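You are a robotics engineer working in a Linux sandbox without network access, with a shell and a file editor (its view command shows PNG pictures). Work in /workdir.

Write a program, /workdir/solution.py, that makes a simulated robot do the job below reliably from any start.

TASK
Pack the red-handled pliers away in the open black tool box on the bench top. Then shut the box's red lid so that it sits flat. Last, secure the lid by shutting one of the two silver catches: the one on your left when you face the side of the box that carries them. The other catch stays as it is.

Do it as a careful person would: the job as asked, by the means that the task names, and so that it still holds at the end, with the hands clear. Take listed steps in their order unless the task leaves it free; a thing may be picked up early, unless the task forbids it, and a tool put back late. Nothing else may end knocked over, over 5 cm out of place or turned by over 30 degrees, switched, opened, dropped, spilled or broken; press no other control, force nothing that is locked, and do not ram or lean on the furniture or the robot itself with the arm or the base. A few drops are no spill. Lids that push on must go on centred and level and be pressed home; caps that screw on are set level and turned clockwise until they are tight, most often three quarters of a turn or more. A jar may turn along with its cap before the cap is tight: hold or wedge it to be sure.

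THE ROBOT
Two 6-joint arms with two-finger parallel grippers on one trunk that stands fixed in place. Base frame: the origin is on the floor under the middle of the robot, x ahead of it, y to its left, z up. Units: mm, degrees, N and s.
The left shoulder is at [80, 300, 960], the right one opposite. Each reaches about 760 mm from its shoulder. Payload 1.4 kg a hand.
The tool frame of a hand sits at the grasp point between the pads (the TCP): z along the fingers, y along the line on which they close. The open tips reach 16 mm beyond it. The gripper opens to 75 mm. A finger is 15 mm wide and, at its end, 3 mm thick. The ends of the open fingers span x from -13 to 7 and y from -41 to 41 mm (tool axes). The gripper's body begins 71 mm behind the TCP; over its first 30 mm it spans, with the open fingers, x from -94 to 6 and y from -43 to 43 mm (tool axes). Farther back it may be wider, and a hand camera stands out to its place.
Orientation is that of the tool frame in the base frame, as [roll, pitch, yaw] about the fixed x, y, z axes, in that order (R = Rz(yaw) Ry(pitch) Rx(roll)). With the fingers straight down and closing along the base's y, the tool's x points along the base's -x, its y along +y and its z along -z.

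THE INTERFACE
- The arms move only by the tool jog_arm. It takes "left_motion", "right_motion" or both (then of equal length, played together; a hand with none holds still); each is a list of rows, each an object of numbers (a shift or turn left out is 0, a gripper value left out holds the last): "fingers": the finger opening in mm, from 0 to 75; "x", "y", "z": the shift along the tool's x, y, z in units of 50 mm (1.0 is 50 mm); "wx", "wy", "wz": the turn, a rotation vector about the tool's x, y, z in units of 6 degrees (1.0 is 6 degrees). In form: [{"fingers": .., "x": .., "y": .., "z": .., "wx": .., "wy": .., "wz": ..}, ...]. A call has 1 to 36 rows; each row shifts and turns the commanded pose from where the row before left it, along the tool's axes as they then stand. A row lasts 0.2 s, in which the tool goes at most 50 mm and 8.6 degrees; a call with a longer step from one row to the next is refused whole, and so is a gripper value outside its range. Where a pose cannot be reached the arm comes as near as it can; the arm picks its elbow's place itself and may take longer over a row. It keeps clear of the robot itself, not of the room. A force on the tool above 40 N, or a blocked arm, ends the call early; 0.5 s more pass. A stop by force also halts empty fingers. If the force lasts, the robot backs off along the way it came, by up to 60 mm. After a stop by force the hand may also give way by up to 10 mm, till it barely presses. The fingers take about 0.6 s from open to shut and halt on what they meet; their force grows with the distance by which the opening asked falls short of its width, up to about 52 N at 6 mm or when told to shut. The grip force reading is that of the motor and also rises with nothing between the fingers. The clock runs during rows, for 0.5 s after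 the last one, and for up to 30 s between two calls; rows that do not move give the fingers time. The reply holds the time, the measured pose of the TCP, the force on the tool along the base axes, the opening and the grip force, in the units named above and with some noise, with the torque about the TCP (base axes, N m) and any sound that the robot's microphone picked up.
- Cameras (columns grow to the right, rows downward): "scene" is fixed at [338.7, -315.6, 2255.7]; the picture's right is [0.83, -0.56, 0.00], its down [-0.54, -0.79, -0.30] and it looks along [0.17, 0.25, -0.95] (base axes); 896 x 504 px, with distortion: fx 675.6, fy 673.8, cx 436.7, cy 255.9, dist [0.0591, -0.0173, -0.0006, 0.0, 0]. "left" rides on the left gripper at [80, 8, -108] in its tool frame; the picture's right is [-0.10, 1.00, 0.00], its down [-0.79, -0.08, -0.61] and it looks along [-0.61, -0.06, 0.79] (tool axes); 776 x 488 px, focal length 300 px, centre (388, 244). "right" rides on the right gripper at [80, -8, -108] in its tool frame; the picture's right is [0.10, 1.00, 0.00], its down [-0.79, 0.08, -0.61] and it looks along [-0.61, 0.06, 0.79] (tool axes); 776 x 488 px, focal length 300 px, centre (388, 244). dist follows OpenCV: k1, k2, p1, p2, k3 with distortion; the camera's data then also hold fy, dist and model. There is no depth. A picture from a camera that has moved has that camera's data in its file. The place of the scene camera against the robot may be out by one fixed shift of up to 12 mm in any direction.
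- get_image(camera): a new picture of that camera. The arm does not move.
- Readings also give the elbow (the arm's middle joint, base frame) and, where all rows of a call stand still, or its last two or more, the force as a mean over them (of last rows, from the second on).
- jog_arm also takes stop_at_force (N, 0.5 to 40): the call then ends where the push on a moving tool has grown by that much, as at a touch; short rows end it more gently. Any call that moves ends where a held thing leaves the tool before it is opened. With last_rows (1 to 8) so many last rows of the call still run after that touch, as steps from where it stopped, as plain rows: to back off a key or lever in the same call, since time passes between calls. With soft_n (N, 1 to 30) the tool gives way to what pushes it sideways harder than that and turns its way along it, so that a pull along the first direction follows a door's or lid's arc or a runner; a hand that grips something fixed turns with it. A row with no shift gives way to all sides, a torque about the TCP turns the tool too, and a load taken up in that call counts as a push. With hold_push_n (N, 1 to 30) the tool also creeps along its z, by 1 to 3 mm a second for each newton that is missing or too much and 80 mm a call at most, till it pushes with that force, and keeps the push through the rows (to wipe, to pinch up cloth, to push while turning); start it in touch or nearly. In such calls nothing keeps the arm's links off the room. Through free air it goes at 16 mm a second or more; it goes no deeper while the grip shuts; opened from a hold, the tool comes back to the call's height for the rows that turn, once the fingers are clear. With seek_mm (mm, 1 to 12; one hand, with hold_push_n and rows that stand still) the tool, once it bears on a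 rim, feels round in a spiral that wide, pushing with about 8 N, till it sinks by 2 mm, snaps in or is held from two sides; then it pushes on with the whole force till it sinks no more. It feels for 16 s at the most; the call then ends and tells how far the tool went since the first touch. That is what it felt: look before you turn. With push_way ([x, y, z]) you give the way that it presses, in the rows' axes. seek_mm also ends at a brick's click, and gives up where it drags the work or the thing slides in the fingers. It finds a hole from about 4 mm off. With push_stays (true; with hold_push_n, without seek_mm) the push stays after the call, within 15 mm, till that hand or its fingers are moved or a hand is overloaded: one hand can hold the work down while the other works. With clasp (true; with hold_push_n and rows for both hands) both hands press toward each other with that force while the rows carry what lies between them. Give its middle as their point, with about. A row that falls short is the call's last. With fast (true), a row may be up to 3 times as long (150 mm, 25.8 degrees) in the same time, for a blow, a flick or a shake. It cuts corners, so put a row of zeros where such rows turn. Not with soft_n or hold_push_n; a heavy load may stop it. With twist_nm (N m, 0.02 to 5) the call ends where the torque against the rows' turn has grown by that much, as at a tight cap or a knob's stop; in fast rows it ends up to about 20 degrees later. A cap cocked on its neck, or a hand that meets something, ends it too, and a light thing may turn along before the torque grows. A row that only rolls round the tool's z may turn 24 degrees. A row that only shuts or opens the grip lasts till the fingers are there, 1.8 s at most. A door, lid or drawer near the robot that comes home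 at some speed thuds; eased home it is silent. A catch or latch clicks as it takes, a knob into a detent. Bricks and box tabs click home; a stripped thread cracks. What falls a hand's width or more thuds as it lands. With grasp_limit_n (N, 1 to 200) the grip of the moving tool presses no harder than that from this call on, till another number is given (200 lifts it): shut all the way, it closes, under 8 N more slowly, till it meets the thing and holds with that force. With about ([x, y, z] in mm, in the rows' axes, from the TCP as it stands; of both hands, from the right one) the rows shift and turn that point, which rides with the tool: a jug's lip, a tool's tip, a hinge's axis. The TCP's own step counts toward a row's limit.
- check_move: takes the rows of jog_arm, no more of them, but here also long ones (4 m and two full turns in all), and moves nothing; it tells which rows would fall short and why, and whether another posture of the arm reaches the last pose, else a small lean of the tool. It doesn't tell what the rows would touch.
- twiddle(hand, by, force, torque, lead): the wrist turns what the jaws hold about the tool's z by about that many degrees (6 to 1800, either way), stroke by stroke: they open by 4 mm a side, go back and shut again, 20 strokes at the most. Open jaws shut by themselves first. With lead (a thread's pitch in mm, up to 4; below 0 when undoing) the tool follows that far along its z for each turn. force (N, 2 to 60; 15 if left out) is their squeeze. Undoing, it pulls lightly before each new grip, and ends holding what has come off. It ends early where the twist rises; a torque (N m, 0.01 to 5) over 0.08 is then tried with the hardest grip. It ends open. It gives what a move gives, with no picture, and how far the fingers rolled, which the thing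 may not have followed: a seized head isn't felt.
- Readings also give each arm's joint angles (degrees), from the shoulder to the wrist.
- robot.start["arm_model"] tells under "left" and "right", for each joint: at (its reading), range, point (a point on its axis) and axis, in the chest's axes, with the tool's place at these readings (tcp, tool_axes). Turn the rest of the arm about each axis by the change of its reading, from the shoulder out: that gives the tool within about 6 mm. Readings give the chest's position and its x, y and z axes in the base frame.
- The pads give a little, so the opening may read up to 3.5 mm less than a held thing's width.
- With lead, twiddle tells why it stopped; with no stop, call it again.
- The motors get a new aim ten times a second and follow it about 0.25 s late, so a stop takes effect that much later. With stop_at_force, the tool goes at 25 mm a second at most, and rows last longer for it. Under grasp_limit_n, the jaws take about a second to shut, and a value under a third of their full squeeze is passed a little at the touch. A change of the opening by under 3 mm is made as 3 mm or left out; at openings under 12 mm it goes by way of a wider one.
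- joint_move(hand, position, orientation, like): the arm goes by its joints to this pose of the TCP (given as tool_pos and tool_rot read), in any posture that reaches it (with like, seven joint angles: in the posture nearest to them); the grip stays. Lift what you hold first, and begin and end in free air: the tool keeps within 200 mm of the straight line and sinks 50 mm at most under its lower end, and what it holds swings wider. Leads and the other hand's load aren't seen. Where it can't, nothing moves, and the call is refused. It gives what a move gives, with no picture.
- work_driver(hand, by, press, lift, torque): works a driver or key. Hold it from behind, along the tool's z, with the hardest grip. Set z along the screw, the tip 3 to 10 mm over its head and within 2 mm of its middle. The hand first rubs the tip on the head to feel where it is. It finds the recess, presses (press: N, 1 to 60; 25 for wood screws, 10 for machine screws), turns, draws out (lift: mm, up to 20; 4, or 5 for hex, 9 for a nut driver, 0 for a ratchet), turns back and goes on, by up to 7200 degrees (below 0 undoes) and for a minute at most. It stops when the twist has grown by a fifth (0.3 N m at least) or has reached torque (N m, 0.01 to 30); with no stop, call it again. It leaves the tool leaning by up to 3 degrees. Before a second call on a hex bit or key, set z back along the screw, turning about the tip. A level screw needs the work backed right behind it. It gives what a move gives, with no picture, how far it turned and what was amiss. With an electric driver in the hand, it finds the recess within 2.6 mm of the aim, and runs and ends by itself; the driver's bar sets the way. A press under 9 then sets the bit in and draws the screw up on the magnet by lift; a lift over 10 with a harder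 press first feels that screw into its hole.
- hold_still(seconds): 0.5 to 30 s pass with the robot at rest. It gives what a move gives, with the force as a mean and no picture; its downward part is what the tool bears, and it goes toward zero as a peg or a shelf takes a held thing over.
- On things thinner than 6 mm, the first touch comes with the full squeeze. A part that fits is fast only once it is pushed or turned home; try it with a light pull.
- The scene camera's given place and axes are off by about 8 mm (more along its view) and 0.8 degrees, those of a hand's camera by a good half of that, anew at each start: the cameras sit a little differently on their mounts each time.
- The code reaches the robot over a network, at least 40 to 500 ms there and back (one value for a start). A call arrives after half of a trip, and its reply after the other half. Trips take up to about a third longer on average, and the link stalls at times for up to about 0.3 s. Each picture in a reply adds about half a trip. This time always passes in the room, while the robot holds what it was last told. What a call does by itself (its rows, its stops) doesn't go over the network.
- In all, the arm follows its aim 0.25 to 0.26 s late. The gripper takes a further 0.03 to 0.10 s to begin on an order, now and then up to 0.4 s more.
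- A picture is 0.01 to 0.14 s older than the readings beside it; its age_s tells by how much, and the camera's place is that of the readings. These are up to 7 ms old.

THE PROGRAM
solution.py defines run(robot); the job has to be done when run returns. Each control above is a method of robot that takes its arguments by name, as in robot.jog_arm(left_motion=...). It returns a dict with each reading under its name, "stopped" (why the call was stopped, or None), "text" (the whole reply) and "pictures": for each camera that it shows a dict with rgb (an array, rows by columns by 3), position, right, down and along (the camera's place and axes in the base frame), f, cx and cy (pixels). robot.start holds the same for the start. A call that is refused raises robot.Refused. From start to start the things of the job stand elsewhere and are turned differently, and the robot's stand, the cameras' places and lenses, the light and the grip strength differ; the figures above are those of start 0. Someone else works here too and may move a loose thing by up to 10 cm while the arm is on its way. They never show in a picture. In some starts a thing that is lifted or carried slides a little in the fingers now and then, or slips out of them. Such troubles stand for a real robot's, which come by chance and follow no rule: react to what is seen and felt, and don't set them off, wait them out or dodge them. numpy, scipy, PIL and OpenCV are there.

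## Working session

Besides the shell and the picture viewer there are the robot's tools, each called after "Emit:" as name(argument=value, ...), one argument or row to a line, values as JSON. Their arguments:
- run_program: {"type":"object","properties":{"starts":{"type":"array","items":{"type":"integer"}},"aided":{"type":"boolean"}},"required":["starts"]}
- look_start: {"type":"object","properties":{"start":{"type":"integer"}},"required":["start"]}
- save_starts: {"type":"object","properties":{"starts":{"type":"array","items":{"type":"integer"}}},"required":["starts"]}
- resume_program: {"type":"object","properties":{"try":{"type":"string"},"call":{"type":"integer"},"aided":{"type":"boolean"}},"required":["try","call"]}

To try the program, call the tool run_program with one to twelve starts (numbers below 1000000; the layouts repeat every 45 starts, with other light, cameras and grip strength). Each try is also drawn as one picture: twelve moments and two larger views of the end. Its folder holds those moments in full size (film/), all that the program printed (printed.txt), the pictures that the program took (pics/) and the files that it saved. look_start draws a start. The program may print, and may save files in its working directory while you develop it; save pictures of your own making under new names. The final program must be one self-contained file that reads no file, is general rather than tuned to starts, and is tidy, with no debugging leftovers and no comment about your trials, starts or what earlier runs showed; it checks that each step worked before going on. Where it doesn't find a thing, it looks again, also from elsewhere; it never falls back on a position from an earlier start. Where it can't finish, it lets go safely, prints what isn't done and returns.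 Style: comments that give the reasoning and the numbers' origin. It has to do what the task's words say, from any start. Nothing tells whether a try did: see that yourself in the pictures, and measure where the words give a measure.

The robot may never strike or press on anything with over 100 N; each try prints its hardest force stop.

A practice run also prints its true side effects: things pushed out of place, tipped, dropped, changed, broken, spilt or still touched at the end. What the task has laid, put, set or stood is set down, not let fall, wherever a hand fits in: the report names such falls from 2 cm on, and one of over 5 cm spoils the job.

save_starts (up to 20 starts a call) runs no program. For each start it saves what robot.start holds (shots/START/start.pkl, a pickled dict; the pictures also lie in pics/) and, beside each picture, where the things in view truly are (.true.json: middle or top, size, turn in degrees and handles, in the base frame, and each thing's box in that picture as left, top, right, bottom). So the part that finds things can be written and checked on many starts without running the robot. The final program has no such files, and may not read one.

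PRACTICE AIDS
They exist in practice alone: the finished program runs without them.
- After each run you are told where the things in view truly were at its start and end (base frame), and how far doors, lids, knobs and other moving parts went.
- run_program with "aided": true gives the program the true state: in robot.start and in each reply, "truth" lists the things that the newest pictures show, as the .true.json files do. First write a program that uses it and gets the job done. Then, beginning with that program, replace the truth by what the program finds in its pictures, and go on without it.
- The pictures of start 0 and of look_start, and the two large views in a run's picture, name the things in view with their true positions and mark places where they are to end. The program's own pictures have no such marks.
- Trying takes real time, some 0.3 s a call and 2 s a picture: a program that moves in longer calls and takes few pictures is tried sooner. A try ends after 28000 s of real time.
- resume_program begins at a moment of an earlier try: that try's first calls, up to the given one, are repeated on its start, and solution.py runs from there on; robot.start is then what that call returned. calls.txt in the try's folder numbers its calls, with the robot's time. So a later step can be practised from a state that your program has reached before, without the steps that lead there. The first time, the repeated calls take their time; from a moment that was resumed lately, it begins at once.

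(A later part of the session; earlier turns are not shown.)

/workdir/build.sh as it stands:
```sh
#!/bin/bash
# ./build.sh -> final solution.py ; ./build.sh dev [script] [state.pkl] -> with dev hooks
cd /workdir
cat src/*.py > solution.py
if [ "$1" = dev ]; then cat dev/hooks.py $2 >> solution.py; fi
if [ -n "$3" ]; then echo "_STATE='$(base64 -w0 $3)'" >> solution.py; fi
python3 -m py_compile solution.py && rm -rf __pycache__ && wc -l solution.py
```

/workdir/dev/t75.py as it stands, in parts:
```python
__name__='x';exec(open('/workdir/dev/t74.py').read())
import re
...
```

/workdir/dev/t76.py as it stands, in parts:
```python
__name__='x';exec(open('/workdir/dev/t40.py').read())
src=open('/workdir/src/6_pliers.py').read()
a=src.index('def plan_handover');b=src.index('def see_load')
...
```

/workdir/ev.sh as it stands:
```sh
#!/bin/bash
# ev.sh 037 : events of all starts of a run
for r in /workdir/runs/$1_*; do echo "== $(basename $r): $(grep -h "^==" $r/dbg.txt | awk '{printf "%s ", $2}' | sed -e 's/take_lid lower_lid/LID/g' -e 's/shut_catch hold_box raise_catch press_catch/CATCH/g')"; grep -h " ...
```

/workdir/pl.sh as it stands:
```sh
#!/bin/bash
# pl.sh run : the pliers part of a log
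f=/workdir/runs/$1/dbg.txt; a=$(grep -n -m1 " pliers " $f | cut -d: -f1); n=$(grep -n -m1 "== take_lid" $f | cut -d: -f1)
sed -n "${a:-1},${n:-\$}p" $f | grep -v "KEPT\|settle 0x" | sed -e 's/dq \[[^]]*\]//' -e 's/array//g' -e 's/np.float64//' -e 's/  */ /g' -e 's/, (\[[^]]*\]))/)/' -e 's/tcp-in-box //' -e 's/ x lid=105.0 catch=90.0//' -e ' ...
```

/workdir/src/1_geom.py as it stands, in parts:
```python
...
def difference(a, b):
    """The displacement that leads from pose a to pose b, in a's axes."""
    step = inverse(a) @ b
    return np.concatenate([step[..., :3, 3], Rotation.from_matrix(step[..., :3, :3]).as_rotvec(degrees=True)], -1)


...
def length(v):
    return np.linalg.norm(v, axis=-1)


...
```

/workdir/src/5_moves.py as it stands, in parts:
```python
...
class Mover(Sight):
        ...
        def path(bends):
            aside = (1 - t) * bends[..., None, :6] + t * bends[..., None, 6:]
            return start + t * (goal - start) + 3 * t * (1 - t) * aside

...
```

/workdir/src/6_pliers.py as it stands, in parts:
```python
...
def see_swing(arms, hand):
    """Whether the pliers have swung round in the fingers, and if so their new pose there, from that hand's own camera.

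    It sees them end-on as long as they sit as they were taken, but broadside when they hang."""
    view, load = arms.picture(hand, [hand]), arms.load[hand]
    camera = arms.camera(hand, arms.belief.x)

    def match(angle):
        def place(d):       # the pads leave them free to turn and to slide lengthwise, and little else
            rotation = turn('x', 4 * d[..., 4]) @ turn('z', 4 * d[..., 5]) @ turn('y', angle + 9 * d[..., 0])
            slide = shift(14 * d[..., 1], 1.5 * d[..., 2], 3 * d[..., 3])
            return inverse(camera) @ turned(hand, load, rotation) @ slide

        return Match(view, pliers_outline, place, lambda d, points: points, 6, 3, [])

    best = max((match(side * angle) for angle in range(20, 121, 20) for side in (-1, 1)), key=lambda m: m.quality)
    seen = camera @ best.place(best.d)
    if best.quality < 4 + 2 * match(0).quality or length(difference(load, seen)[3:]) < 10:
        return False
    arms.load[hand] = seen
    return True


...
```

```bash
cd /workdir && cat > /tmp/e.py <<'EOF'
import sys;sys.path.insert(0,'/workdir/dev');from sub import *
f='src/6_pliers.py'
sub(f,"length(difference(load, seen)[3:]) < 10:\n","length(difference(load, seen)) < 10:     # mm and degrees together\n")
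EOF
python3 /tmp/e.py; awk 'length>120{print FILENAME": "FNR": "length}' src/*.py; ./build.sh dev && timeout 500 python3 dev/sim.py 7 2>&1 | tail -5; cat src/2_vision.py
```

```text
1993 solution.py
7 dry ok 23.3
log hash c4c48f0b02d012b48e8a58654f461db6


# ---------------------------------------------------------------- pictures

DARK, RED, GREY = 0, 1, 2


def given_pose(picture):
    pose = shift(*picture['position'])
    axes = np.column_stack([picture['right'], picture['down'], picture['along']])
    pose[:3, :3] = Rotation.from_matrix(axes).as_matrix()
    return pose


class View:
    """A picture, with maps of its darkness, redness and greyness and of where the robot hides things."""

    def __init__(self, picture):
        self.given = given_pose(picture)
        self.pose = self.given
        self.focal = np.array([picture['f'], picture.get('fy', picture['f'])], float)
        self.centre = np.array([picture['cx'], picture['cy']], float)
        self.distortion = np.array(picture.get('dist', np.zeros(5)), float)
        self.rgb = cv2.GaussianBlur(np.asarray(picture['rgb'], np.float32), (0, 0), 0.7)
        red, green, blue = np.moveaxis(self.rgb, -1, 0)
        # The maps are ratios, so the exposure drops out. The wooden bench stays under
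        # a redness of about 0.12; the lid and the handles lie near 0.4.
        redness = np.clip(((red - green) / (red + green + 15) - 0.12) / 0.3, 0, 1)
        self.maps = np.stack([-np.log(red + 15), redness, 2 * (blue - red) / (blue + red + 15)])
        self.hidden = np.zeros(red.shape, np.uint8)

    def pixels(self, points):
        """Pixels of points that are given in the camera's frame."""
        k1, k2, p1, p2, k3 = self.distortion
        x, y = np.moveaxis(np.clip(points[..., :2] / np.maximum(points[..., 2:], 5), -3, 3), -1, 0)
        r2 = np.minimum(x * x + y * y, 2)
        gain = 1 + k1 * r2 + k2 * r2 ** 2 + k3 * r2 ** 3
        bent = [x * gain + 2 * p1 * x * y + p2 * (r2 + 2 * x * x), y * gain + 2 * p2 * x * y + p1 * (r2 + 2 * y * y)]
        return np.stack(bent, -1) * self.focal + self.centre

    def project(self, points):
        return self.pixels(carry(inverse(self.pose), points))

    def on_level(self, pixels, height):
        """Where the rays of these pixels meet a level plane."""
        matrix = np.array([[self.focal[0], 0, self.centre[0]], [0, self.focal[1], self.centre[1]], [0, 0, 1]])
        flat = cv2.undistortPoints(np.asarray(pixels, float).reshape(-1, 1, 2), matrix, self.distortion)[:, 0]
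        rays = np.c_[flat, np.ones(len(flat))] @ self.pose[:3, :3].T
        return self.pose[:3, 3] + rays * (height - self.pose[2, 3]) / np.minimum(rays[:, 2:], -1e-3)

    def hide(self, points, margin):
        """Mark the convex hull of these points, and so many pixels round it, as hidden."""
        local = carry(inverse(self.pose), points)
        local = local[local[:, 2] > 15]
        if len(local) > 2:
            hull = cv2.convexHull(self.pixels(local).astype(np.int32))
            cv2.fillConvexPoly(self.hidden, hull, 1)
            cv2.polylines(self.hidden, [hull], True, 1, 2 * margin)

    def hide_balls(self, centres, radii, margin):
        spokes = np.vstack([np.eye(3), -np.eye(3), 0.58 * corners((-1, -1, -1), (1, 1, 1))])
        self.hide((centres[:, None] + radii[:, None, None] * spokes).reshape(-1, 3), margin)

    def shows(self, pixels):
        rows, columns = self.hidden.shape
        inside = ((pixels > 3) & (pixels < (columns - 4, rows - 4))).all(-1)
        column, row = np.moveaxis(np.where(inside[..., None], pixels, 0).astype(int), -1, 0)
        return inside & (self.hidden[row, column] == 0)


def corners(low, high):
    return np.array([(x, y, z) for x in (low[0], high[0]) for y in (low[1], high[1]) for z in (low[2], high[2])], float)


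def sample(maps, kind, pixels):
    where = [np.broadcast_to(kind, pixels.shape[:-1]), pixels[..., 1], pixels[..., 0]]
    return ndimage.map_coordinates(maps, where, order=1, mode='nearest')


def behind(eye, points, frame, low, high):
    """Which points a block hides from the eye."""
    eye, points = carry(inverse(frame), eye[None]), carry(inverse(frame), points)
    ray = points - eye + 1e-9
    a, b = (np.array(low) - eye) / ray, (np.array(high) - eye) / ray
    return np.maximum(np.minimum(a, b).max(-1), 0) < np.minimum(np.maximum(a, b).min(-1), 1)


def shell_edges(bottom, top, wider=0.0):
    """Points on the edges of the box's rounded 400 x 208 shell: (place, direction, two face normals)."""
    radius, up = 14, np.array([0, 0, 1.0])
    angles = np.radians(np.concatenate([90 * k + np.linspace(0, 90, 5) for k in range(4)]))
    ring = np.repeat([(1, 1, 0), (-1, 1, 0), (-1, -1, 0), (1, -1, 0)], 5, 0) * (199 - radius, 103.5 + wider - radius, 0)
    ring = ring + radius * np.c_[np.cos(angles), np.sin(angles), 0 * angles] + (0, wider, 0)
    sides = unit(np.cross(np.roll(ring, -1, 0) - ring, up))
    edges = []
    for i, (a, b) in enumerate(zip(ring, np.roll(ring, -1, 0))):
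        for start, end, face in ((a + bottom * up, b + bottom * up, -up), (a + top * up, b + top * up, up),
                                 (a + bottom * up, a + top * up, sides[i - 1])):
            count = int(round(length(end - start) / 10))
            edges += [(start + (end - start) * (k + 0.5) / count, unit(end - start), sides[i], face)
                      for k in range(count)]
    return np.array(edges)


BODY_EDGES, LID_EDGES = shell_edges(1.3, RIM - 0.8), shell_edges(RIM, LID_TOP - 0.3, 1.2)
# The keepers and a lip break the lid's free edge, so that stretch is left out.
LID_EDGES = LID_EDGES[(np.abs(LID_EDGES[:, 0] - (0, -104, RIM)) > (140, 2, 2)).any(1)]


def box_outline(eye, lid_angle):
    """The outlines of the dark body and the red lid, as seen from a point of the box's frame.

    An outline is (points, unit vectors that lead out of it, the map in which it shows)."""
    body = (np.eye(4), (-198, -102, 2), (198, 102, RIM - 2))
    lid = (lid_frame(lid_angle), (-198, -102, RIM + 2), (198, 102, LID_TOP - 2))
    parts = []
    for edges, frame, screen, kind in ((BODY_EDGES, body[0], lid, DARK), (LID_EDGES, lid[0], body, RED)):
        points = carry(frame, edges[:, 0])
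        along, face_a, face_b = np.moveaxis(edges[:, 1:] @ frame[:3, :3].T, 1, 0)
        sight = eye - points
        keep = ((face_a * sight).sum(1) * (face_b * sight).sum(1) < 0) & ~behind(eye, points, *screen)
        keep &= length(points[:, 1:] - HINGE) > 14      # there the two parts run into each other
        if kind == DARK:        # against the lid the body is no darker in every light
            keep &= ~behind(eye, eye + 3 * (points - eye), *screen)
        out = unit(np.cross(along, sight))
        out *= np.sign((out * (face_a + face_b)).sum(1))[:, None]
        parts.append((points[keep], out[keep], np.full(keep.sum(), kind)))
    return [np.concatenate(column) for column in zip(*parts)]


def pliers_outline(eye):
    """The outline of the pliers' two red handles and grey head, as seen from a point of their frame."""
    x = np.linspace(-80, 10, 16)
    y, radius = np.interp(x, [-80, -45, -10, 10], [20.3, 20.7, 18.3, 14.7]), np.interp(x, [-80, 0, 10], [6.3, 7, 7.7])
    points, outs = [], []
    for side in (-1, 1):
        axis = np.c_[x, side * y, 0 * x]
        sight = unit(eye - axis)
        across = unit(np.cross(np.gradient(axis, axis=0), sight))
        lengthwise = np.cross(sight, across)
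        for k, out in [(slice(None), across), (slice(None), -across),
                       ([0] * 3, unit(-lengthwise[0] + np.outer([-0.5, 0, 0.5], across[0]))),
                       ([-1] * 3, 0.7 * unit(lengthwise[-1] + np.outer([-0.5, 0, 0.5], across[-1])))]:
            points.append(axis[k] + out * radius[k, None])
            outs.append(unit(out))
    kinds = np.r_[np.full(sum(map(len, points)), RED), np.full(16, GREY)]
    x = np.linspace(50, 82, 8)
    for side in (-1, 1):                # the jaws' flanks mirror the bench, so only their face shows grey
        points.append(np.c_[x, side * np.interp(x, [68, 86], [12, 6]), np.full(8, 5.5 * np.sign(eye[2]))])
        outs.append(np.tile((0, side, 0), (8, 1)))
    return np.vstack(points), np.vstack(outs), kinds


def fingers_outline(opening):
    """The outline of the fingers as their own camera sees it, in the tool's frame."""
    profile = np.array([(-46.2, 0, -45), (-15.6, 0, 3.7), (-3.9, 0, 16), (6, 0, 16),
                        (6, 3, 16), (6, 7.2, -9.9), (6.3, 21.6, -45)])
    pieces = [(a + (b - a) * (k + 0.5) / count, b - a)
              for a, b, count in zip(profile, profile[1:], (10, 4, 3, 3, 8, 8)) for k in range(count)]

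    def outline(eye):
        points, outs = [], []
        for side in (-1, 1):
            place, along = np.moveaxis((np.array(pieces) + [(0, opening / 2, 0), (0, 0, 0)]) * (1, side, 1), 1, 0)
            points.append(place)
            outs.append(side * unit(np.cross(eye - place, along)))
        return np.vstack(points), np.vstack(outs), np.full(2 * len(pieces), DARK)

    return outline


class Match:
    """An outline fitted to a picture.

    place(d) gives the thing's pose in the camera's frame for so many parameters d, each
    expected to be 0 give or take 1; bend(d, points) gives its shape. The result is d, what the edges
    alone tell about it (information), and how many of the outline's visible points found an edge."""

    def __init__(self, view, outline, place, bend, count, width, screens):
        self.view, self.outline, self.place, self.bend, self.screens = view, outline, place, bend, screens
        self.d = np.zeros(count)
        self.information, self.found, self.share, self.seen = np.zeros((count, count)), 0, 0.0, 0
        if self.search(width):
            self.refine()

    @property
    def quality(self):
        return self.found * self.share

    def visible(self):
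        pose = self.place(self.d)
        points, out, kind = self.outline(inverse(pose)[:3, 3])
        local = carry(pose, self.bend(self.d, points))
        keep = (local[:, 2] > 30) & self.view.shows(self.view.pixels(local))
        for block in self.screens:
            keep &= ~behind(self.view.pose[:3, 3], carry(self.view.pose, local), *block)
        return points[keep], out[keep], kind[keep]

    def search(self, width):
        """Coarse: the most contrast between so many mm inside the outline and as far outside."""
        points, out, kind = self.visible()
        if len(points) < 12:
            return False
        scale = self.view.focal[0] / np.median(carry(self.place(self.d), points)[:, 2])

        def best(width, centre, extent):
            maps = np.stack([cv2.GaussianBlur(m, (0, 0), np.clip(0.6 * width * scale, 1, 9)) for m in self.view.maps])

            def contrast(d):
                poses, bent = self.place(d), self.bend(d, points)
                inner, outer = (self.view.pixels(carry(poses, bent + s * width * out)) for s in (-1, 1))
                step = np.clip(sample(maps, kind, inner) - sample(maps, kind, outer), -0.3, 0.6)
                return (step * np.where(kind == RED, 1.5, 1)).sum(-1) - 0.3 * (d * d).sum(-1)

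            return maximise(contrast, centre - extent, centre + extent, 200, 8)

        # A wide band finds the outline from farther off, but other things can mislead it.
        tries = best(width, self.d, 2.5), best(width, best(2.5 * width, self.d, 3)[0], 0.8)
        self.d = max(tries, key=lambda found: found[1])[0]
        return True

    def refine(self):
        """Fine: robust least squares on the strongest edge across each point of the outline."""
        for span in (9, 6, 4, 3, 3, 2):
            points, out, kind = self.visible()
            if len(points) < 12:
                return

            def at(d, aside=0):
                return self.view.pixels(carry(self.place(d), self.bend(d, points) + aside))

            pixels = at(self.d)
            normal = unit(at(self.d, out) - pixels)
            offset, strength = self.edges(pixels, normal, kind, span)
            slope = slopes(lambda d: (at(d) * normal).sum(-1), self.d, 0.01)
            step = 0 * self.d
            for _ in range(6):      # neighbouring points err alike, so each counts as 2 pixels uncertain
                weight = (strength > 0.15) / (1 + ((offset - slope @ step) * 3 / span) ** 2) ** 2 / 4
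                self.information = slope.T @ (slope * weight[:, None])
                step = np.linalg.solve(self.information + np.eye(len(step)), slope.T @ (weight * offset) - self.d)
            self.d = self.d + step
        hits = (strength > 0.15) & (np.abs(offset) < 1.6)
        self.found, self.seen, self.share = hits.sum(), len(hits), hits.mean()

    def edges(self, pixels, normal, kind, span):
        offsets = np.arange(-span - 1, span + 1.1, 0.5)
        values = sample(self.view.maps, kind[:, None], pixels[:, None] + offsets[:, None] * normal[:, None])
        drop, offsets = values[:, :-4] - values[:, 4:], offsets[2:-2]
        i = np.clip((drop * (1 - 0.4 * (offsets / span) ** 2)).argmax(1), 1, len(offsets) - 2)
        a, b, c = (drop[np.arange(len(i)), i + k] for k in (-1, 0, 1))
        return offsets[i] + 0.5 * np.clip((c - a) / (2 * np.maximum(2 * b - a - c, 1e-6)), -1, 1), b


def red_patches(view):
    """The pixels of each visible red patch, the largest first."""
    red = (view.maps[RED] > 0.5) & (view.hidden == 0)
    _, labels, stats, _ = cv2.connectedComponentsWithStats(red.astype(np.uint8))
    order = 1 + np.argsort(-stats[1:, cv2.CC_STAT_AREA])
    return [np.argwhere(labels == k)[:, ::-1] for k in order[:12] if stats[k, cv2.CC_STAT_AREA] >= 25]
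```

Emit:
run_program(
  starts=[135,137,139,140,144,146,147,148,149,150,151,152],
  aided=true,
)

```text
start 135: the program ran to its end; ended at 310 s after 116 calls; force stops 0; side effects: none; picture: runs/058_start135/film.png
truly, at the start (base frame, mm): pliers middle [610.0, -237.0, 868.0], turned -150.0 degrees; tool box top [677.0, -31.0, 863.0], turned 4.0 degrees; tool box lid middle [665.0, 144.0, 1078.0], turned to 105.0 degrees (shut 0.0, open 105.0); tool box left catch middle [575.0, -181.0, 939.0], turned to 90.0 degrees (shut 0.0, open 90.0); rubber mallet middle [600.0, 500.0, 889.0], turned -80.0 degrees; oily hose clamp middle [630.0, -426.0, 866.0], turned 0.0 degrees; oily hose clamp middle [630.0, -556.0, 866.0], turned 0.0 degrees; tool box middle [677.0, -31.0, 921.0], turned 4.0 degrees; steel angle bracket middle [810.0, 283.0, 885.0], turned -70.0 degrees; greasy bearing middle [550.0, -700.0, 866.0], turned 0.0 degrees; tool box right catch middle [799.0, -166.0, 939.0], turned to 90.0 degrees (shut 0.0, open 90.0)
truly, at the end (base frame, mm): tool box lid middle [677.0, -35.0, 1026.0], turned to -0.0 degrees (shut 0.0, open 105.0); tool box left catch middle [574.0, -159.0, 986.0], turned to 0.0 degrees (shut 0.0, open 90.0); rubber mallet middle [600.0, 500.0, 889.0], turned -80.0 degrees; oily hose clamp middle [630.0, -426.0, 866.0], turned 0.0 degrees
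truly, parts that move: tool box lid turns from 0 (shut) to 105 (open) degrees: 105 at the start, -0 to 105 on the way, -0 at the end; tool box left catch turns from 0 (shut) to 90 (open) degrees: 90 at the start, -0 to 90 on the way, 0 at the end; tool box right catch turns from 0 (shut) to 90 (open) degrees: 90 at the start, 90 to 90 on the way, 90 at the end; ultrasonic bath timer knob turns from 0 (shut) to 270 (open) degrees: 0 at the start, 0 to 0 on the way, 0 at the end; ultrasonic bath power button slides from 0 (shut) to 2 (open) mm: -0 at the start, -0 to -0 on the way, -0 at the end

start 137: the program ran to its end; ended at 294 s after 118 calls; force stops 0; side effects: none; picture: runs/058_start137/film.png
truly, at the start (base frame, mm): pliers middle [691.0, -287.0, 868.0], turned -6.0 degrees; tool box top [692.0, -43.0, 863.0], turned 10.0 degrees; tool box lid middle [663.0, 130.0, 1078.0], turned to 105.0 degrees (shut 0.0, open 105.0); tool box left catch middle [605.0, -203.0, 939.0], turned to 90.0 degrees (shut 0.0, open 90.0); rubber mallet middle [650.0, 350.0, 889.0], turned -80.0 degrees; tool box middle [692.0, -43.0, 921.0], turned 10.0 degrees; oily hose clamp middle [680.0, -576.0, 866.0], turned 0.0 degrees
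truly, at the end (base frame, mm): tool box lid middle [693.0, -48.0, 1026.0], turned to -0.0 degrees (shut 0.0, open 105.0); tool box left catch middle [602.0, -181.0, 986.0], turned to 0.0 degrees (shut 0.0, open 90.0); rubber mallet middle [650.0, 350.0, 889.0], turned -80.0 degrees
truly, parts that move: tool box lid turns from 0 (shut) to 105 (open) degrees: 105 at the start, -0 to 105 on the way, -0 at the end; tool box left catch turns from 0 (shut) to 90 (open) degrees: 90 at the start, -0 to 90 on the way, 0 at the end; tool box right catch turns from 0 (shut) to 90 (open) degrees: 90 at the start, 90 to 90 on the way, 90 at the end; vice screw bar turns from 0 (shut) to 200 (open) degrees: -0 at the start, -0 to -0 on the way, -0 at the end

start 139: the program ran to its end; ended at 311 s after 125 calls; force stops 0; side effects: none; picture: runs/058_start139/film.png
truly, at the start (base frame, mm): pliers middle [736.0, -249.0, 868.0], turned 96.0 degrees; tool box top [660.0, -19.0, 863.0], turned 0.0 degrees; tool box lid middle [660.0, 156.0, 1078.0], turned to 105.0 degrees (shut 0.0, open 105.0); tool box left catch middle [548.0, -162.0, 939.0], turned to 90.0 degrees (shut 0.0, open 90.0); rubber mallet middle [600.0, 300.0, 889.0], turned -80.0 degrees; vice screw bar middle [415.0, 650.0, 906.0], turned to -0.0 degrees (shut 0.0, open 200.0); vice jaw middle [490.0, 650.0, 930.0], slid to -0.0 (shut 0.0, open 80.0); tool box middle [660.0, -19.0, 921.0], turned 0.0 degrees; tool box right catch middle [772.0, -162.0, 939.0], turned to 90.0 degrees (shut 0.0, open 90.0); steel angle bracket middle [810.0, 301.0, 885.0], turned -70.0 degrees; oily hose clamp middle [630.0, -626.0, 866.0], turned 0.0 degrees
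truly, at the end (base frame, mm): tool box lid middle [660.0, -23.0, 1026.0], turned to -0.0 degrees (shut 0.0, open 105.0); tool box left catch middle [548.0, -140.0, 986.0], turned to 0.0 degrees (shut 0.0, open 90.0); vice screw bar middle [415.0, 650.0, 906.0], turned to -0.0 degrees (shut 0.0, open 200.0); rubber mallet middle [600.0, 300.0, 889.0], turned -80.0 degrees; vice jaw middle [490.0, 650.0, 930.0], slid to -0.0 (shut 0.0, open 80.0)
truly, parts that move: tool box lid turns from 0 (shut) to 105 (open) degrees: 105 at the start, -0 to 105 on the way, -0 at the end; tool box left catch turns from 0 (shut) to 90 (open) degrees: 90 at the start, -0 to 90 on the way, 0 at the end; vice screw bar turns from 0 (shut) to 200 (open) degrees: -0 at the start, -0 to -0 on the way, -0 at the end; vice jaw slides from 0 (shut) to 80 (open) mm: -0 at the start, -0 to -0 on the way, -0 at the end; tool box right catch turns from 0 (shut) to 90 (open) degrees: 90 at the start, 90 to 90 on the way, 90 at the end

start 140: the program ran to its end; ended at 469 s after 212 calls; force stops 0; side effects: none; picture: runs/058_start140/film.png
truly, at the start (base frame, mm): pliers middle [605.0, -219.0, 868.0], turned 60.0 degrees; tool box top [676.0, 58.0, 863.0], turned -18.0 degrees; tool box lid middle [731.0, 225.0, 1078.0], turned to 105.0 degrees (shut 0.0, open 105.0); tool box left catch middle [525.0, -43.0, 939.0], turned to 90.0 degrees (shut 0.0, open 90.0); oily hose clamp middle [630.0, -376.0, 866.0], turned 0.0 degrees; oily hose clamp middle [630.0, -506.0, 866.0], turned 0.0 degrees; rubber mallet middle [600.0, 550.0, 889.0], turned -80.0 degrees; greasy bearing middle [550.0, -650.0, 866.0], turned 0.0 degrees; tool box right catch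 middle [737.0, -113.0, 939.0], turned to 90.0 degrees (shut 0.0, open 90.0); greasy bearing middle [550.0, -710.0, 866.0], turned 0.0 degrees; tool box middle [676.0, 58.0, 921.0], turned -18.0 degrees
truly, at the end (base frame, mm): tool box lid middle [675.0, 54.0, 1026.0], turned to -0.0 degrees (shut 0.0, open 105.0); tool box left catch middle [532.0, -21.0, 986.0], turned to 0.0 degrees (shut 0.0, open 90.0); rubber mallet middle [600.0, 550.0, 889.0], turned -80.0 degrees; oily hose clamp middle [630.0, -376.0, 866.0], turned 0.0 degrees; oily hose clamp middle [630.0, -506.0, 866.0], turned 0.0 degrees; greasy bearing middle [550.0, -650.0, 866.0], turned 0.0 degrees
truly, parts that move: tool box lid turns from 0 (shut) to 105 (open) degrees: 105 at the start, -0 to 105 on the way, -0 at the end; tool box left catch turns from 0 (shut) to 90 (open) degrees: 90 at the start, -0 to 90 on the way, 0 at the end; tool box right catch turns from 0 (shut) to 90 (open) degrees: 90 at the start, 90 to 90 on the way, 90 at the end; ultrasonic bath timer knob turns from 0 (shut) to 270 (open) degrees: 0 at the start, 0 to 0 on the way, 0 at the end; ultrasonic bath power button slides from 0 (shut) to 2 (open) mm: -0 at the start, -0 to -0 on the way, -0 at the end; spray bottle trigger turns from 0 (shut) to 20 (open) degrees: -0 at the start, -0 to -0 on the way, -0 at the end
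trouble: the catch did not click home

start 144: the program ran to its end; ended at 351 s after 132 calls; force stops 0; side effects: none; picture: runs/058_start144/film.png
truly, at the start (base frame, mm): pliers middle [591.0, -258.0, 868.0], turned -106.0 degrees; tool box top [667.0, 71.0, 863.0], turned 7.0 degrees; tool box lid middle [645.0, 245.0, 1078.0], turned to 105.0 degrees (shut 0.0, open 105.0); tool box left catch middle [574.0, -85.0, 939.0], turned to 90.0 degrees (shut 0.0, open 90.0); oily hose clamp middle [630.0, -426.0, 866.0], turned 0.0 degrees; rubber mallet middle [600.0, 500.0, 889.0], turned -80.0 degrees; oily hose clamp middle [630.0, -556.0, 866.0], turned 0.0 degrees; tool box middle [667.0, 71.0, 921.0], turned 7.0 degrees
truly, at the end (base frame, mm): tool box lid middle [667.0, 68.0, 1026.0], turned to -0.0 degrees (shut 0.0, open 105.0); tool box left catch middle [570.0, -61.0, 986.0], turned to 0.0 degrees (shut 0.0, open 90.0); rubber mallet middle [600.0, 500.0, 889.0], turned -80.0 degrees; oily hose clamp middle [630.0, -426.0, 866.0], turned 0.0 degrees
truly, parts that move: tool box lid turns from 0 (shut) to 105 (open) degrees: 105 at the start, -0 to 105 on the way, -0 at the end; tool box left catch turns from 0 (shut) to 90 (open) degrees: 90 at the start, -0 to 90 on the way, 0 at the end; tool box right catch turns from 0 (shut) to 90 (open) degrees: 90 at the start, 90 to 90 on the way, 90 at the end; ultrasonic bath timer knob turns from 0 (shut) to 270 (open) degrees: 0 at the start, 0 to 0 on the way, 0 at the end
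trouble: the catch did not click home

start 146: the program ran to its end; ended at 353 s after 132 calls; force stops 0; side effects: none; picture: runs/058_start146/film.png
truly, at the start (base frame, mm): pliers middle [594.0, -200.0, 868.0], turned -58.0 degrees; tool box top [685.0, 46.0, 863.0], turned 0.0 degrees; tool box lid middle [685.0, 221.0, 1078.0], turned to 105.0 degrees (shut 0.0, open 105.0); tool box left catch middle [573.0, -97.0, 939.0], turned to 90.0 degrees (shut 0.0, open 90.0); rubber mallet middle [650.0, 500.0, 889.0], turned -80.0 degrees; tool box middle [685.0, 46.0, 921.0], turned 0.0 degrees; oily hose clamp middle [680.0, -556.0, 866.0], turned 0.0 degrees
truly, at the end (base frame, mm): tool box lid middle [685.0, 42.0, 1026.0], turned to -0.0 degrees (shut 0.0, open 105.0); tool box left catch middle [573.0, -75.0, 986.0], turned to 0.0 degrees (shut 0.0, open 90.0); rubber mallet middle [650.0, 500.0, 889.0], turned -80.0 degrees
truly, parts that move: tool box lid turns from 0 (shut) to 105 (open) degrees: 105 at the start, -0 to 105 on the way, -0 at the end; tool box left catch turns from 0 (shut) to 90 (open) degrees: 90 at the start, -0 to 90 on the way, 0 at the end; tool box right catch turns from 0 (shut) to 90 (open) degrees: 90 at the start, 90 to 90 on the way, 90 at the end

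start 147: the program ran to its end; ended at 307 s after 116 calls; force stops 0; side effects: none; picture: runs/058_start147/film.png
truly, at the start (base frame, mm): pliers middle [640.0, -130.0, 868.0], turned -17.0 degrees; tool box top [684.0, 144.0, 863.0], turned 0.0 degrees; tool box lid middle [683.0, 319.0, 1078.0], turned to 105.0 degrees (shut 0.0, open 105.0); tool box left catch middle [573.0, 0.0, 939.0], turned to 90.0 degrees (shut 0.0, open 90.0); oily hose clamp middle [630.0, -426.0, 866.0], turned 0.0 degrees; rubber mallet middle [600.0, 500.0, 889.0], turned -80.0 degrees; oily hose clamp middle [630.0, -556.0, 866.0], turned 0.0 degrees; tool box middle [684.0, 144.0, 921.0], turned 0.0 degrees; greasy bearing middle [550.0, -700.0, 866.0], turned 0.0 degrees
truly, at the end (base frame, mm): pliers middle [628.0, -14.0, 912.0], turned -24.0 degrees; tool box top [684.0, 144.0, 863.0], turned 0.0 degrees; tool box lid middle [683.0, 320.0, 1078.0], turned to 105.0 degrees (shut 0.0, open 105.0); tool box left catch middle [572.0, 1.0, 939.0], turned to 90.0 degrees (shut 0.0, open 90.0); rubber mallet middle [600.0, 500.0, 889.0], turned -80.0 degrees; oily hose clamp middle [630.0, -426.0, 866.0], turned 0.0 degrees; oily hose clamp middle [630.0, -556.0, 866.0], turned 0.0 degrees
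truly, parts that move: tool box lid turns from 0 (shut) to 105 (open) degrees: 105 at the start, 105 to 105 on the way, 105 at the end; tool box left catch turns from 0 (shut) to 90 (open) degrees: 90 at the start, 90 to 90 on the way, 90 at the end; tool box right catch turns from 0 (shut) to 90 (open) degrees: 90 at the start, 90 to 90 on the way, 90 at the end; ultrasonic bath timer knob turns from 0 (shut) to 270 (open) degrees: 0 at the start, 0 to 0 on the way, 0 at the end; ultrasonic bath power button slides from 0 (shut) to 2 (open) mm: -0 at the start, -0 to -0 on the way, -0 at the end; spray bottle trigger turns from 0 (shut) to 20 (open) degrees: -0 at the start, -0 to -0 on the way, -0 at the end
trouble: the pliers were not found
trouble: the pliers were not found
trouble: the pliers were not found
trouble: the pliers were not found
Not done: packing the pliers, shutting the lid, shutting the left catch; the pliers were not found.

start 148: the program ran to its end; ended at 290 s after 123 calls; force stops 0; side effects: none; picture: runs/058_start148/film.png
truly, at the start (base frame, mm): pliers middle [660.0, -186.0, 868.0], turned -150.0 degrees; tool box top [652.0, 187.0, 863.0], turned -2.0 degrees; tool box lid middle [657.0, 362.0, 1078.0], turned to 105.0 degrees (shut 0.0, open 105.0); tool box left catch middle [536.0, 47.0, 939.0], turned to 90.0 degrees (shut 0.0, open 90.0); oily hose clamp middle [630.0, -376.0, 866.0], turned 0.0 degrees; oily hose clamp middle [630.0, -506.0, 866.0], turned 0.0 degrees; rubber mallet middle [600.0, 550.0, 889.0], turned -80.0 degrees; tool box middle [652.0, 187.0, 921.0], turned -2.0 degrees
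truly, at the end (base frame, mm): tool box lid middle [652.0, 183.0, 1026.0], turned to -0.0 degrees (shut 0.0, open 105.0); tool box left catch middle [537.0, 70.0, 986.0], turned to 0.0 degrees (shut 0.0, open 90.0); rubber mallet middle [600.0, 550.0, 889.0], turned -80.0 degrees; oily hose clamp middle [630.0, -376.0, 866.0], turned 0.0 degrees; tool box middle [652.0, 187.0, 921.0], turned -2.0 degrees; oily hose clamp middle [630.0, -506.0, 866.0], turned 0.0 degrees
truly, parts that move: tool box lid turns from 0 (shut) to 105 (open) degrees: 105 at the start, -0 to 105 on the way, -0 at the end; tool box left catch turns from 0 (shut) to 90 (open) degrees: 90 at the start, -0 to 90 on the way, 0 at the end; tool box right catch turns from 0 (shut) to 90 (open) degrees: 90 at the start, 90 to 90 on the way, 90 at the end; ultrasonic bath timer knob turns from 0 (shut) to 270 (open) degrees: 0 at the start, 0 to 0 on the way, 0 at the end; ultrasonic bath power button slides from 0 (shut) to 2 (open) mm: -0 at the start, -0 to -0 on the way, -0 at the end; spray bottle trigger turns from 0 (shut) to 20 (open) degrees: -0 at the start, -0 to -0 on the way, -0 at the end

start 149: the program ran to its end; ended at 288 s after 122 calls; force stops 0; side effects: none; picture: runs/058_start149/film.png
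truly, at the start (base frame, mm): pliers middle [585.0, -245.0, 868.0], turned -61.0 degrees; tool box top [723.0, 64.0, 863.0], turned 2.0 degrees; tool box lid middle [717.0, 239.0, 1078.0], turned to 105.0 degrees (shut 0.0, open 105.0); tool box left catch middle [616.0, -82.0, 939.0], turned to 90.0 degrees (shut 0.0, open 90.0); rubber mallet middle [650.0, 500.0, 889.0], turned -80.0 degrees; oily hose clamp middle [680.0, -426.0, 866.0], turned 0.0 degrees; oily hose clamp middle [680.0, -556.0, 866.0], turned 0.0 degrees; tool box middle [723.0, 64.0, 921.0], turned 2.0 degrees; greasy bearing middle [600.0, -700.0, 866.0], turned 0.0 degrees
truly, at the end (base frame, mm): tool box lid middle [723.0, 60.0, 1026.0], turned to -0.0 degrees (shut 0.0, open 105.0); tool box left catch middle [615.0, -59.0, 986.0], turned to 0.0 degrees (shut 0.0, open 90.0); rubber mallet middle [650.0, 500.0, 889.0], turned -80.0 degrees
truly, parts that move: tool box lid turns from 0 (shut) to 105 (open) degrees: 105 at the start, -0 to 105 on the way, -0 at the end; tool box left catch turns from 0 (shut) to 90 (open) degrees: 90 at the start, -0 to 90 on the way, 0 at the end; tool box right catch turns from 0 (shut) to 90 (open) degrees: 90 at the start, 90 to 90 on the way, 90 at the end

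start 150: the program ran to its end; ended at 269 s after 104 calls; force stops 0; side effects: none; picture: runs/058_start150/film.png
truly, at the start (base frame, mm): pliers middle [670.0, -211.0, 868.0], turned -120.0 degrees; tool box top [710.0, -2.0, 863.0], turned 0.0 degrees; tool box lid middle [710.0, 173.0, 1078.0], turned to 105.0 degrees (shut 0.0, open 105.0); tool box left catch middle [598.0, -145.0, 939.0], turned to 90.0 degrees (shut 0.0, open 90.0); rubber mallet middle [650.0, 450.0, 889.0], turned -80.0 degrees; oily hose clamp middle [680.0, -476.0, 866.0], turned 0.0 degrees; oily hose clamp middle [680.0, -606.0, 866.0], turned 0.0 degrees; tool box middle [710.0, -2.0, 921.0], turned 0.0 degrees
truly, at the end (base frame, mm): tool box lid middle [710.0, -6.0, 1026.0], turned to -0.0 degrees (shut 0.0, open 105.0); tool box left catch middle [598.0, -122.0, 986.0], turned to 0.0 degrees (shut 0.0, open 90.0); rubber mallet middle [650.0, 450.0, 889.0], turned -80.0 degrees
truly, parts that move: tool box lid turns from 0 (shut) to 105 (open) degrees: 105 at the start, -0 to 105 on the way, -0 at the end; tool box left catch turns from 0 (shut) to 90 (open) degrees: 90 at the start, -0 to 90 on the way, 0 at the end; tool box right catch turns from 0 (shut) to 90 (open) degrees: 90 at the start, 90 to 90 on the way, 90 at the end

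start 151: the program ran to its end; ended at 247 s after 104 calls; force stops 0; side effects: none; picture: runs/058_start151/film.png
truly, at the start (base frame, mm): pliers middle [578.0, -380.0, 868.0], turned -1.0 degrees; tool box top [675.0, -14.0, 863.0], turned -26.0 degrees; tool box lid middle [753.0, 143.0, 1078.0], turned to 105.0 degrees (shut 0.0, open 105.0); tool box left catch middle [511.0, -92.0, 939.0], turned to 90.0 degrees (shut 0.0, open 90.0); rubber mallet middle [600.0, 450.0, 889.0], turned -80.0 degrees; greasy bearing middle [550.0, -750.0, 866.0], turned 0.0 degrees; oily hose clamp middle [630.0, -606.0, 866.0], turned 0.0 degrees; oily hose clamp middle [630.0, -476.0, 866.0], turned 0.0 degrees; greasy bearing middle [550.0, -810.0, 866.0], turned 0.0 degrees; steel angle bracket middle [810.0, 360.0, 885.0], turned -70.0 degrees; tool box middle [675.0, -14.0, 921.0], turned -26.0 degrees
truly, at the end (base frame, mm): tool box lid middle [674.0, -18.0, 1026.0], turned to -0.0 degrees (shut 0.0, open 105.0); tool box left catch middle [521.0, -72.0, 986.0], turned to 0.0 degrees (shut 0.0, open 90.0); rubber mallet middle [600.0, 450.0, 889.0], turned -80.0 degrees; oily hose clamp middle [630.0, -476.0, 866.0], turned 0.0 degrees
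truly, parts that move: tool box lid turns from 0 (shut) to 105 (open) degrees: 105 at the start, -0 to 105 on the way, -0 at the end; tool box left catch turns from 0 (shut) to 90 (open) degrees: 90 at the start, -0 to 90 on the way, 0 at the end; tool box right catch turns from 0 (shut) to 90 (open) degrees: 90 at the start, 90 to 90 on the way, 90 at the end; ultrasonic bath timer knob turns from 0 (shut) to 270 (open) degrees: 0 at the start, 0 to 0 on the way, 0 at the end

start 152: the program ran to its end; ended at 338 s after 143 calls; force stops 0; side effects: none; picture: runs/058_start152/film.png
truly, at the start (base frame, mm): pliers middle [745.0, -241.0, 868.0], turned 46.0 degrees; tool box top [694.0, 160.0, 863.0], turned -17.0 degrees; tool box lid middle [746.0, 328.0, 1078.0], turned to 105.0 degrees (shut 0.0, open 105.0); tool box left catch middle [545.0, 57.0, 939.0], turned to 90.0 degrees (shut 0.0, open 90.0); oily hose clamp middle [680.0, -376.0, 866.0], turned 0.0 degrees; rubber mallet middle [650.0, 550.0, 889.0], turned -80.0 degrees; tool box middle [694.0, 160.0, 921.0], turned -17.0 degrees; oily hose clamp middle [680.0, -506.0, 866.0], turned 0.0 degrees
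truly, at the end (base frame, mm): tool box lid middle [693.0, 156.0, 1026.0], turned to -0.0 degrees (shut 0.0, open 105.0); tool box left catch middle [552.0, 79.0, 986.0], turned to 0.0 degrees (shut 0.0, open 90.0); rubber mallet middle [650.0, 550.0, 889.0], turned -80.0 degrees; oily hose clamp middle [680.0, -376.0, 866.0], turned 0.0 degrees
truly, parts that move: tool box lid turns from 0 (shut) to 105 (open) degrees: 105 at the start, -0 to 105 on the way, -0 at the end; tool box left catch turns from 0 (shut) to 90 (open) degrees: 90 at the start, -0 to 90 on the way, 0 at the end; tool box right catch turns from 0 (shut) to 90 (open) degrees: 90 at the start, 90 to 90 on the way, 90 at the end; ultrasonic bath timer knob turns from 0 (shut) to 270 (open) degrees: 0 at the start, 0 to 0 on the way, 0 at the end; spray bottle trigger turns from 0 (shut) to 20 (open) degrees: -0 at the start, -0 to -0 on the way, -0 at the end
```

```bash
cd /workdir && ./ev.sh 058; ./pl.sh 058_start147 150 | head -70
```

```text
== 058_start135: nudge pick_up lay_down LID CATCH 
 #67 pliers True (65, 92) tries 16 [ 718.7  -10.9 -156.8] 1 [([705.0, -2.0, 872.0], -156.0)]
== 058_start137: nudge pick_up lay_down LID CATCH 
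 #71 pliers True (76, 92) tries 8 [703.5   7.7 351.3] 0 [([706.0, -16.0, 872.0], -11.0)]
== 058_start139: nudge nudge pick_up lay_down LID CATCH 
 #77 pliers True (63, 92) tries 16 [682.3   1.   18.5] 0 [([693.0, -13.0, 872.0], 17.0)]
== 058_start140: pick_up hand_over lay_down pick_up hand_over lay_down LID CATCH CATCH 
   #172 ['left', 'right']  stopped in row 3 (left hand): the held thing left the tool []
TROUBLE g the catch did not click home
   #204 ['right']  stopped in row 9 (left hand): the held thing left the tool []
 #130 pliers True (70, 92) tries 16 [691.6  51.7 149.3] 1 [([708.0, 56.0, 872.0], 150.0)]
== 058_start144: pick_up lay_down LID CATCH CATCH 
   #90 ['left', 'right']  stopped in row 6 (left hand): the held thing left the tool []
TROUBLE g the catch did not click home
   #122 ['left', 'right']  stopped in row 8 (right hand): the arm was blocked ['heard: click']
 #52 pliers True (58, 92) tries 16 [630.3 121.4 178.8] 1 [([612.0, 135.0, 872.0], -180.0)]
== 058_start146: nudge pick_up hand_over lay_down LID CATCH 
   #122 ['left', 'right']  stopped in row 8 (right hand): the arm was blocked ['heard: click']
 #79 pliers True (61, 92) tries 16 [700.9  35.1 339.1] 0 [([693.0, 42.0, 872.0], -22.0)]
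== 058_start147: pick_up hand_over 
   #45 ['right']  stopped in row 20 (right hand): the held thing left the tool ['heard: thud']
TROUBLE pack_pliers the pliers were not found
TROUBLE pack_pliers the pliers were not found
TROUBLE pack_pliers the pliers were not found
TROUBLE pack_pliers the pliers were not found
TROUBLE pack_pliers the pliers were not found
== 058_start148: pick_up hand_over lay_down LID CATCH 
 #70 pliers True (68, 92) tries 16 [ 642.5  169.6 -166.7] 0 [([637.0, 168.0, 872.0], -166.0)]
== 058_start149: pick_up hand_over lay_down LID CATCH 
   #62 ['left']  stopped in row 4 (left hand): the held thing left the tool []
   #112 ['left', 'right']  stopped in row 7 (right hand): the arm was blocked ['heard: click']
 #67 pliers True (66, 92) tries 16 [671.2  49.7 329.6] 12 [([677.0, 55.0, 872.0], -35.0)]
== 058_start150: pick_up lay_down LID CATCH 
 #52 pliers True (58, 92) tries 16 [761.2  21.3 157.1] 0 [([763.0, 34.0, 872.0], 157.0)]
== 058_start151: pick_up lay_down LID CATCH 
   #98 ['left']  stopped in row 5 (left hand): the held thing left the tool []
 #54 pliers True (59, 92) tries 16 [700.1  25.3   0.5] 1 [([706.0, 11.0, 872.0], 0.0)]
== 058_start152: nudge pick_up hand_over lay_down LID CATCH 
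   #137 ['left']  stopped in row 5 (left hand): the held thing left the tool []
 #95 pliers True (60, 92) tries 16 [ 714.4  159.1 -175. ] 0 [([723.0, 174.0, 872.0], -175.0)]
 #28 pliers True (90, 92) tries 8 [ 645.1 -123.8 343.2] 1 [([640, -130, 868], -17)]
 #29 t=84 r to [ 588.5 -183.3 994.5] err [-0. -0.2 0.6] F [-8.8, 0, -1.8] w 75.1 
 #30 look right False (23, 30) tries 1 box [688.1 147.8 0.9] moved [0. 0. 0.] [ 0.6 0.2 -0.1 -1.9 1.1 1.1] [-2.5 1.3 0.2]
 #30 pliers True (84, 92) tries 1 [ 646.8 -117.9 343.3] 0 [([640, -130, 868], -17)]
== pick_up #30 [-26. 0. 38. 4.]
 #31 grip right ((75),) {} -> 75.1 0.1
 #32 t=91 r to [ 605.3 -106.8 912.4] err [ 2. -1.3 1.4] F [-2, -0.9, 0.2] w 75.1 
 #33 look right True (52, 65) tries 1 box [688.5 148.1 1. ] moved [-0.4 0.6 1.4] [ 0.6 0.2 -0.1 -1.9 1.2 1.2] [-2.8 0.9 1.1]
 #33 pliers True (81, 92) tries 1 [ 645.3 -116.9 343. ] 0 [([640, -130, 868], -17)]
 #34 t=93 r to [ 603.8 -105.6 912.4] err [ 2.3 -1.1 1.7] F [4.6, 1, 0.4] w 75.1 
 #38 settle 4x err [ 4.9 2.3 10.3]
 #39 t=102 r to [ 613.5 -107.6 873.8] err [2.5 4.6 7.2] F [1.7, 1.5, 1.1] w 75.1 
 #40 t=104 r to [ 616. -102.9 881.1] err [-0.7 0.8 -1. ] F [-0.3, -0.2, 4] w 75.1 ('push', [0, 0, -2])
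 #41 grip right (0,) {} -> 53.5 52.2
 #42 t=108 r to [ 603.8 -105.6 912.4] err [ 0.1 1.6 -3.1] F [0.1, -0.4, -3.4] w 53.5 
 #43 truth pliers@[630, -127, 896]/-20.0/1 ol box@[684, 144, 921]/0.0/0
 plan_landing right -5.3 points 1 steep 4 tilt [51, 51]
== hand_over #43 180 
 #44 grip left (75,) {} -> 75.1 0.1
 #45 ['right'] STOP/TEXT stopped in row 20 (right hand): the held thing left the tool; the commanded pose is now the measured one ['heard: thud']
 #45 t=118 r to [ 615.6 -70.6 1078.1] err [-1.6 -1.8 16.5] F [0, -0.8, 0.3] w 0 
 #46 truth pliers@[628, -14, 912]/-24.0/95 ol box@[684, 144, 921]/0.0/0
 #47 fix_aim right True
 #48 t=126 r to [ 588.9 -179.1 996.8] err [ 0.1 0.7 -4.1] F [0.5, 0.6, -1.2] w 0 
 #49 look right False (24, 29) tries 1 box [688.4 148. 1. ] moved [0. 0. 0.] [ 0.6 0.1 -0.1 -1.8 1.2 1.1] [-2.6 1. 1.4]
 #49 pliers False (2, 61) tries 9 [ 645.3 -116.9 343. ] 0 [([628, -14, 912], -24)]
 #50 t=131 r to [ 270. -340. 1010.] err [-1.4 1.9 0.4] F [2.3, -0.2, -0.6] w 0 
 #51 look scene True (129, 172) tries 1 box [687.9 148.4 0.8] moved [ 1.1 -3.2 0. ]
 #51 pliers False (18, 65) tries 9 [ 645.2 -117.1 343. ] 0 [([628, -14, 912], -24)]
 #52 t=137 r to [ 597. -440. 990.2] err [-0.7 0.1 2.4] F [-6.9, -0.4, -2.3] w 0 
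 #53 look right False (0, 0) tries 1 box [687.9 148.4 0.8] moved [0. 0. 0.] [ 0.6 0.1 -0.1 -1.8 1.2 1.1] [-2.7 0.9 1.4]
 #53 pliers False (0, 0) tries 1 [ 645.2 -117.1 343. ] 0 [([628, -14, 912], -24)]
 #54 t=144 r to [ 580.9 -341. 983.9] err [ 0.2 0.5 -3.6] F [3.6, 0.1, -0.8] w 0 
 #55 look right False (0, 0) tries 1 box [687.9 148.4 0.8] moved [0. 0. 0.] [ 0.6 0.1 -0.1 -1.8 1.2 1.1] [-2.7 0.9 1.4]
 #55 pliers False (0, 0) tries 1 [ 645.2 -117.1 343. ] 0 [([628, -14, 912], -24)]
 #56 t=147 r to [ 596.7 -170.3 1003.2] err [-1.7 -0. 0.9] F [-8, 0.6, -1.8] w 0 
 #57 look right False (0, 0) tries 1 box [687.9 148.4 0.8] moved [0. 0. 0.] [ 0.6 0.1 -0.1 -1.8 1.2 1.1] [-2.7 0.9 1.4]
 #57 pliers False (2, 19) tries 9 [ 645.2 -117.1 343. ] 0 [([628, -14, 912], -24)]
 #58 t=151 r to [ 496.8 70.1 1081.3] err [-1.3 1. -7.7] F [3.3, 2.6, 0.4] w 0 
 #59 look right True (84, 98) tries 1 box [687.6 148.4 0.7] moved [ 1.3 -0.7 -2. ] [ 0.5 0.2 -0.1 -1.6 1.3 1.1] [-1.5 1.1 0.5]
 #59 pliers False None tries 0 [ 645.5 -117.1 343. ] 0 [([628, -14, 912], -24)]
 #60 t=160 r to [ 499.8 90.7 1069.3] err [-0.4 -0.7 -0.7] F [4.1, 6.4, 3.4] w 0 
 #61 look right True (47, 67) tries 1 box [687.7 148.6 0.7] moved [-0.4 -5.7 -0.7] [ 0.5 0.3 -0.1 -1. 1.9 0.9] [-1.9 -1.6 0.5]
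 #61 pliers False None tries 0 [ 645.3 -117. 343. ] 0 [([628, -14, 912], -24)]
 #62 t=166 r to [ 270. -340. 1010.] err [-0.2 0.3 -0.6] F [2.8, 0.6, 2] w 0 
 #63 look scene True (130, 172) tries 1 box [687.9 148.4 0.7] moved [-0.2 0.4 0. ]
 #63 pliers False None tries 0 [ 645.3 -117.1 343. ] 0 [([628, -14, 912], -24)]
TROUBLE pack_pliers the pliers were not found
 #64 look scene True (130, 172) tries 1 box [687.9 148.2 0.7] moved [0. 0. 0.]
 #65 t=175 r to [ 587.6 -172.6 1000.4] err [ 0.2 -1.4 2. ] F [-6.2, -0.7, -0.5] w 0 
 #66 look right False (22, 30) tries 1 box [687.9 148.2 0.7] moved [0. 0. 0.] [ 0.5 0.3 -0.1 -1. 1.9 0.9] [-2. -1.7 0.5]
 #66 pliers False (2, 63) tries 9 [ 645.2 -117.3 343. ] 0 [([628, -14, 912], -24)]
 #67 t=179 r to [ 270. -340. 1010.] err [-0.1 0.3 0.8] F [3, 0.6, 2.1] w 0 
 #68 look scene True (130, 172) tries 1 box [687.9 148.1 0.7] moved [0. 0. 0.]
 #68 pliers False (18, 78) tries 9 [ 645.1 -117.4 343. ] 0 [([628, -14, 912], -24)]
 #69 t=184 r to [ 579.7 -451. 992.7] err [-0.7 0. 2.9] F [2, 0.4, 2.4] w 0 
 #70 look right False (0, 0) tries 1 box [687.9 148.1 0.7] moved [0. 0. 0.] [ 0.5 0.3 -0.1 -1. 1.9 0.9] [-2.1 -1.7 0.5]
 #70 pliers False (0, 0) tries 1 [ 645.1 -117.4 343. ] 0 [([628, -14, 912], -24)]
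 #71 t=189 r to [ 580.8 -343.2 985.4] err [ 0.4 0.5 -3.7] F [1.9, -0.4, 0] w 0 
 #72 look right False (0, 0) tries 1 box [687.9 148.1 0.7] moved [0. 0. 0.] [ 0.5 0.3 -0.1 -1. 1.9 0.9] [-2.1 -1.7 0.5]
 #72 pliers False (0, 0) tries 1 [ 645.1 -117.4 343. ] 0 [([628, -14, 912], -24)]
 #73 t=192 r to [ 594.9 -163. 985.1] err [-1.4 -0.4 1.7] F [-2.8, -0.3, -0.2] w 0 
 #74 look right True (31, 38) tries 1 box [687.7 147.9 0.7] moved [1.7 2.5 5.5] [ 0.5 0.2 -0.2 -1.3 1.3 1.1] [-1.1 -1.1 3.3]
 #74 pliers False (8, 42) tries 17 [ 645.3 -117.4 343. ] 0 [([628, -14, 912], -24)]
 #75 t=203 r to [ 473.3 106.9 1072.2] err [2.5 1.5 3. ] F [1.4, 1, 1.1] w 0 
 #76 look right True (38, 67) tries 1 box [687.9 147.9 0.7] moved [-1.8 1.7 1. ] [ 0.6 0.2 -0.2 -1.6 1.4 1.1] [-2.5 -0.4 3.5]
 #76 pliers False None tries 0 [ 645.2 -117.3 343. ] 0 [([628, -14, 912], -24)]
 #77 t=205 r to [ 504.8 75.9 1085.3] err [ 0.4 -0.5 -3.7] F [-3.8, -3, -4] w 0 
 #78 look right True (40, 68) tries 1 box [687.9 147.9 0.7] moved [-0.6 0.1 0.3] [ 0.6 0.2 -0.2 -1.6 1.3 1.1] [-2.8 -0.5 3.6]
 #78 pliers False None tries 0 [ 645.2 -117.3 343. ] 0 [([628, -14, 912], -24)]
```

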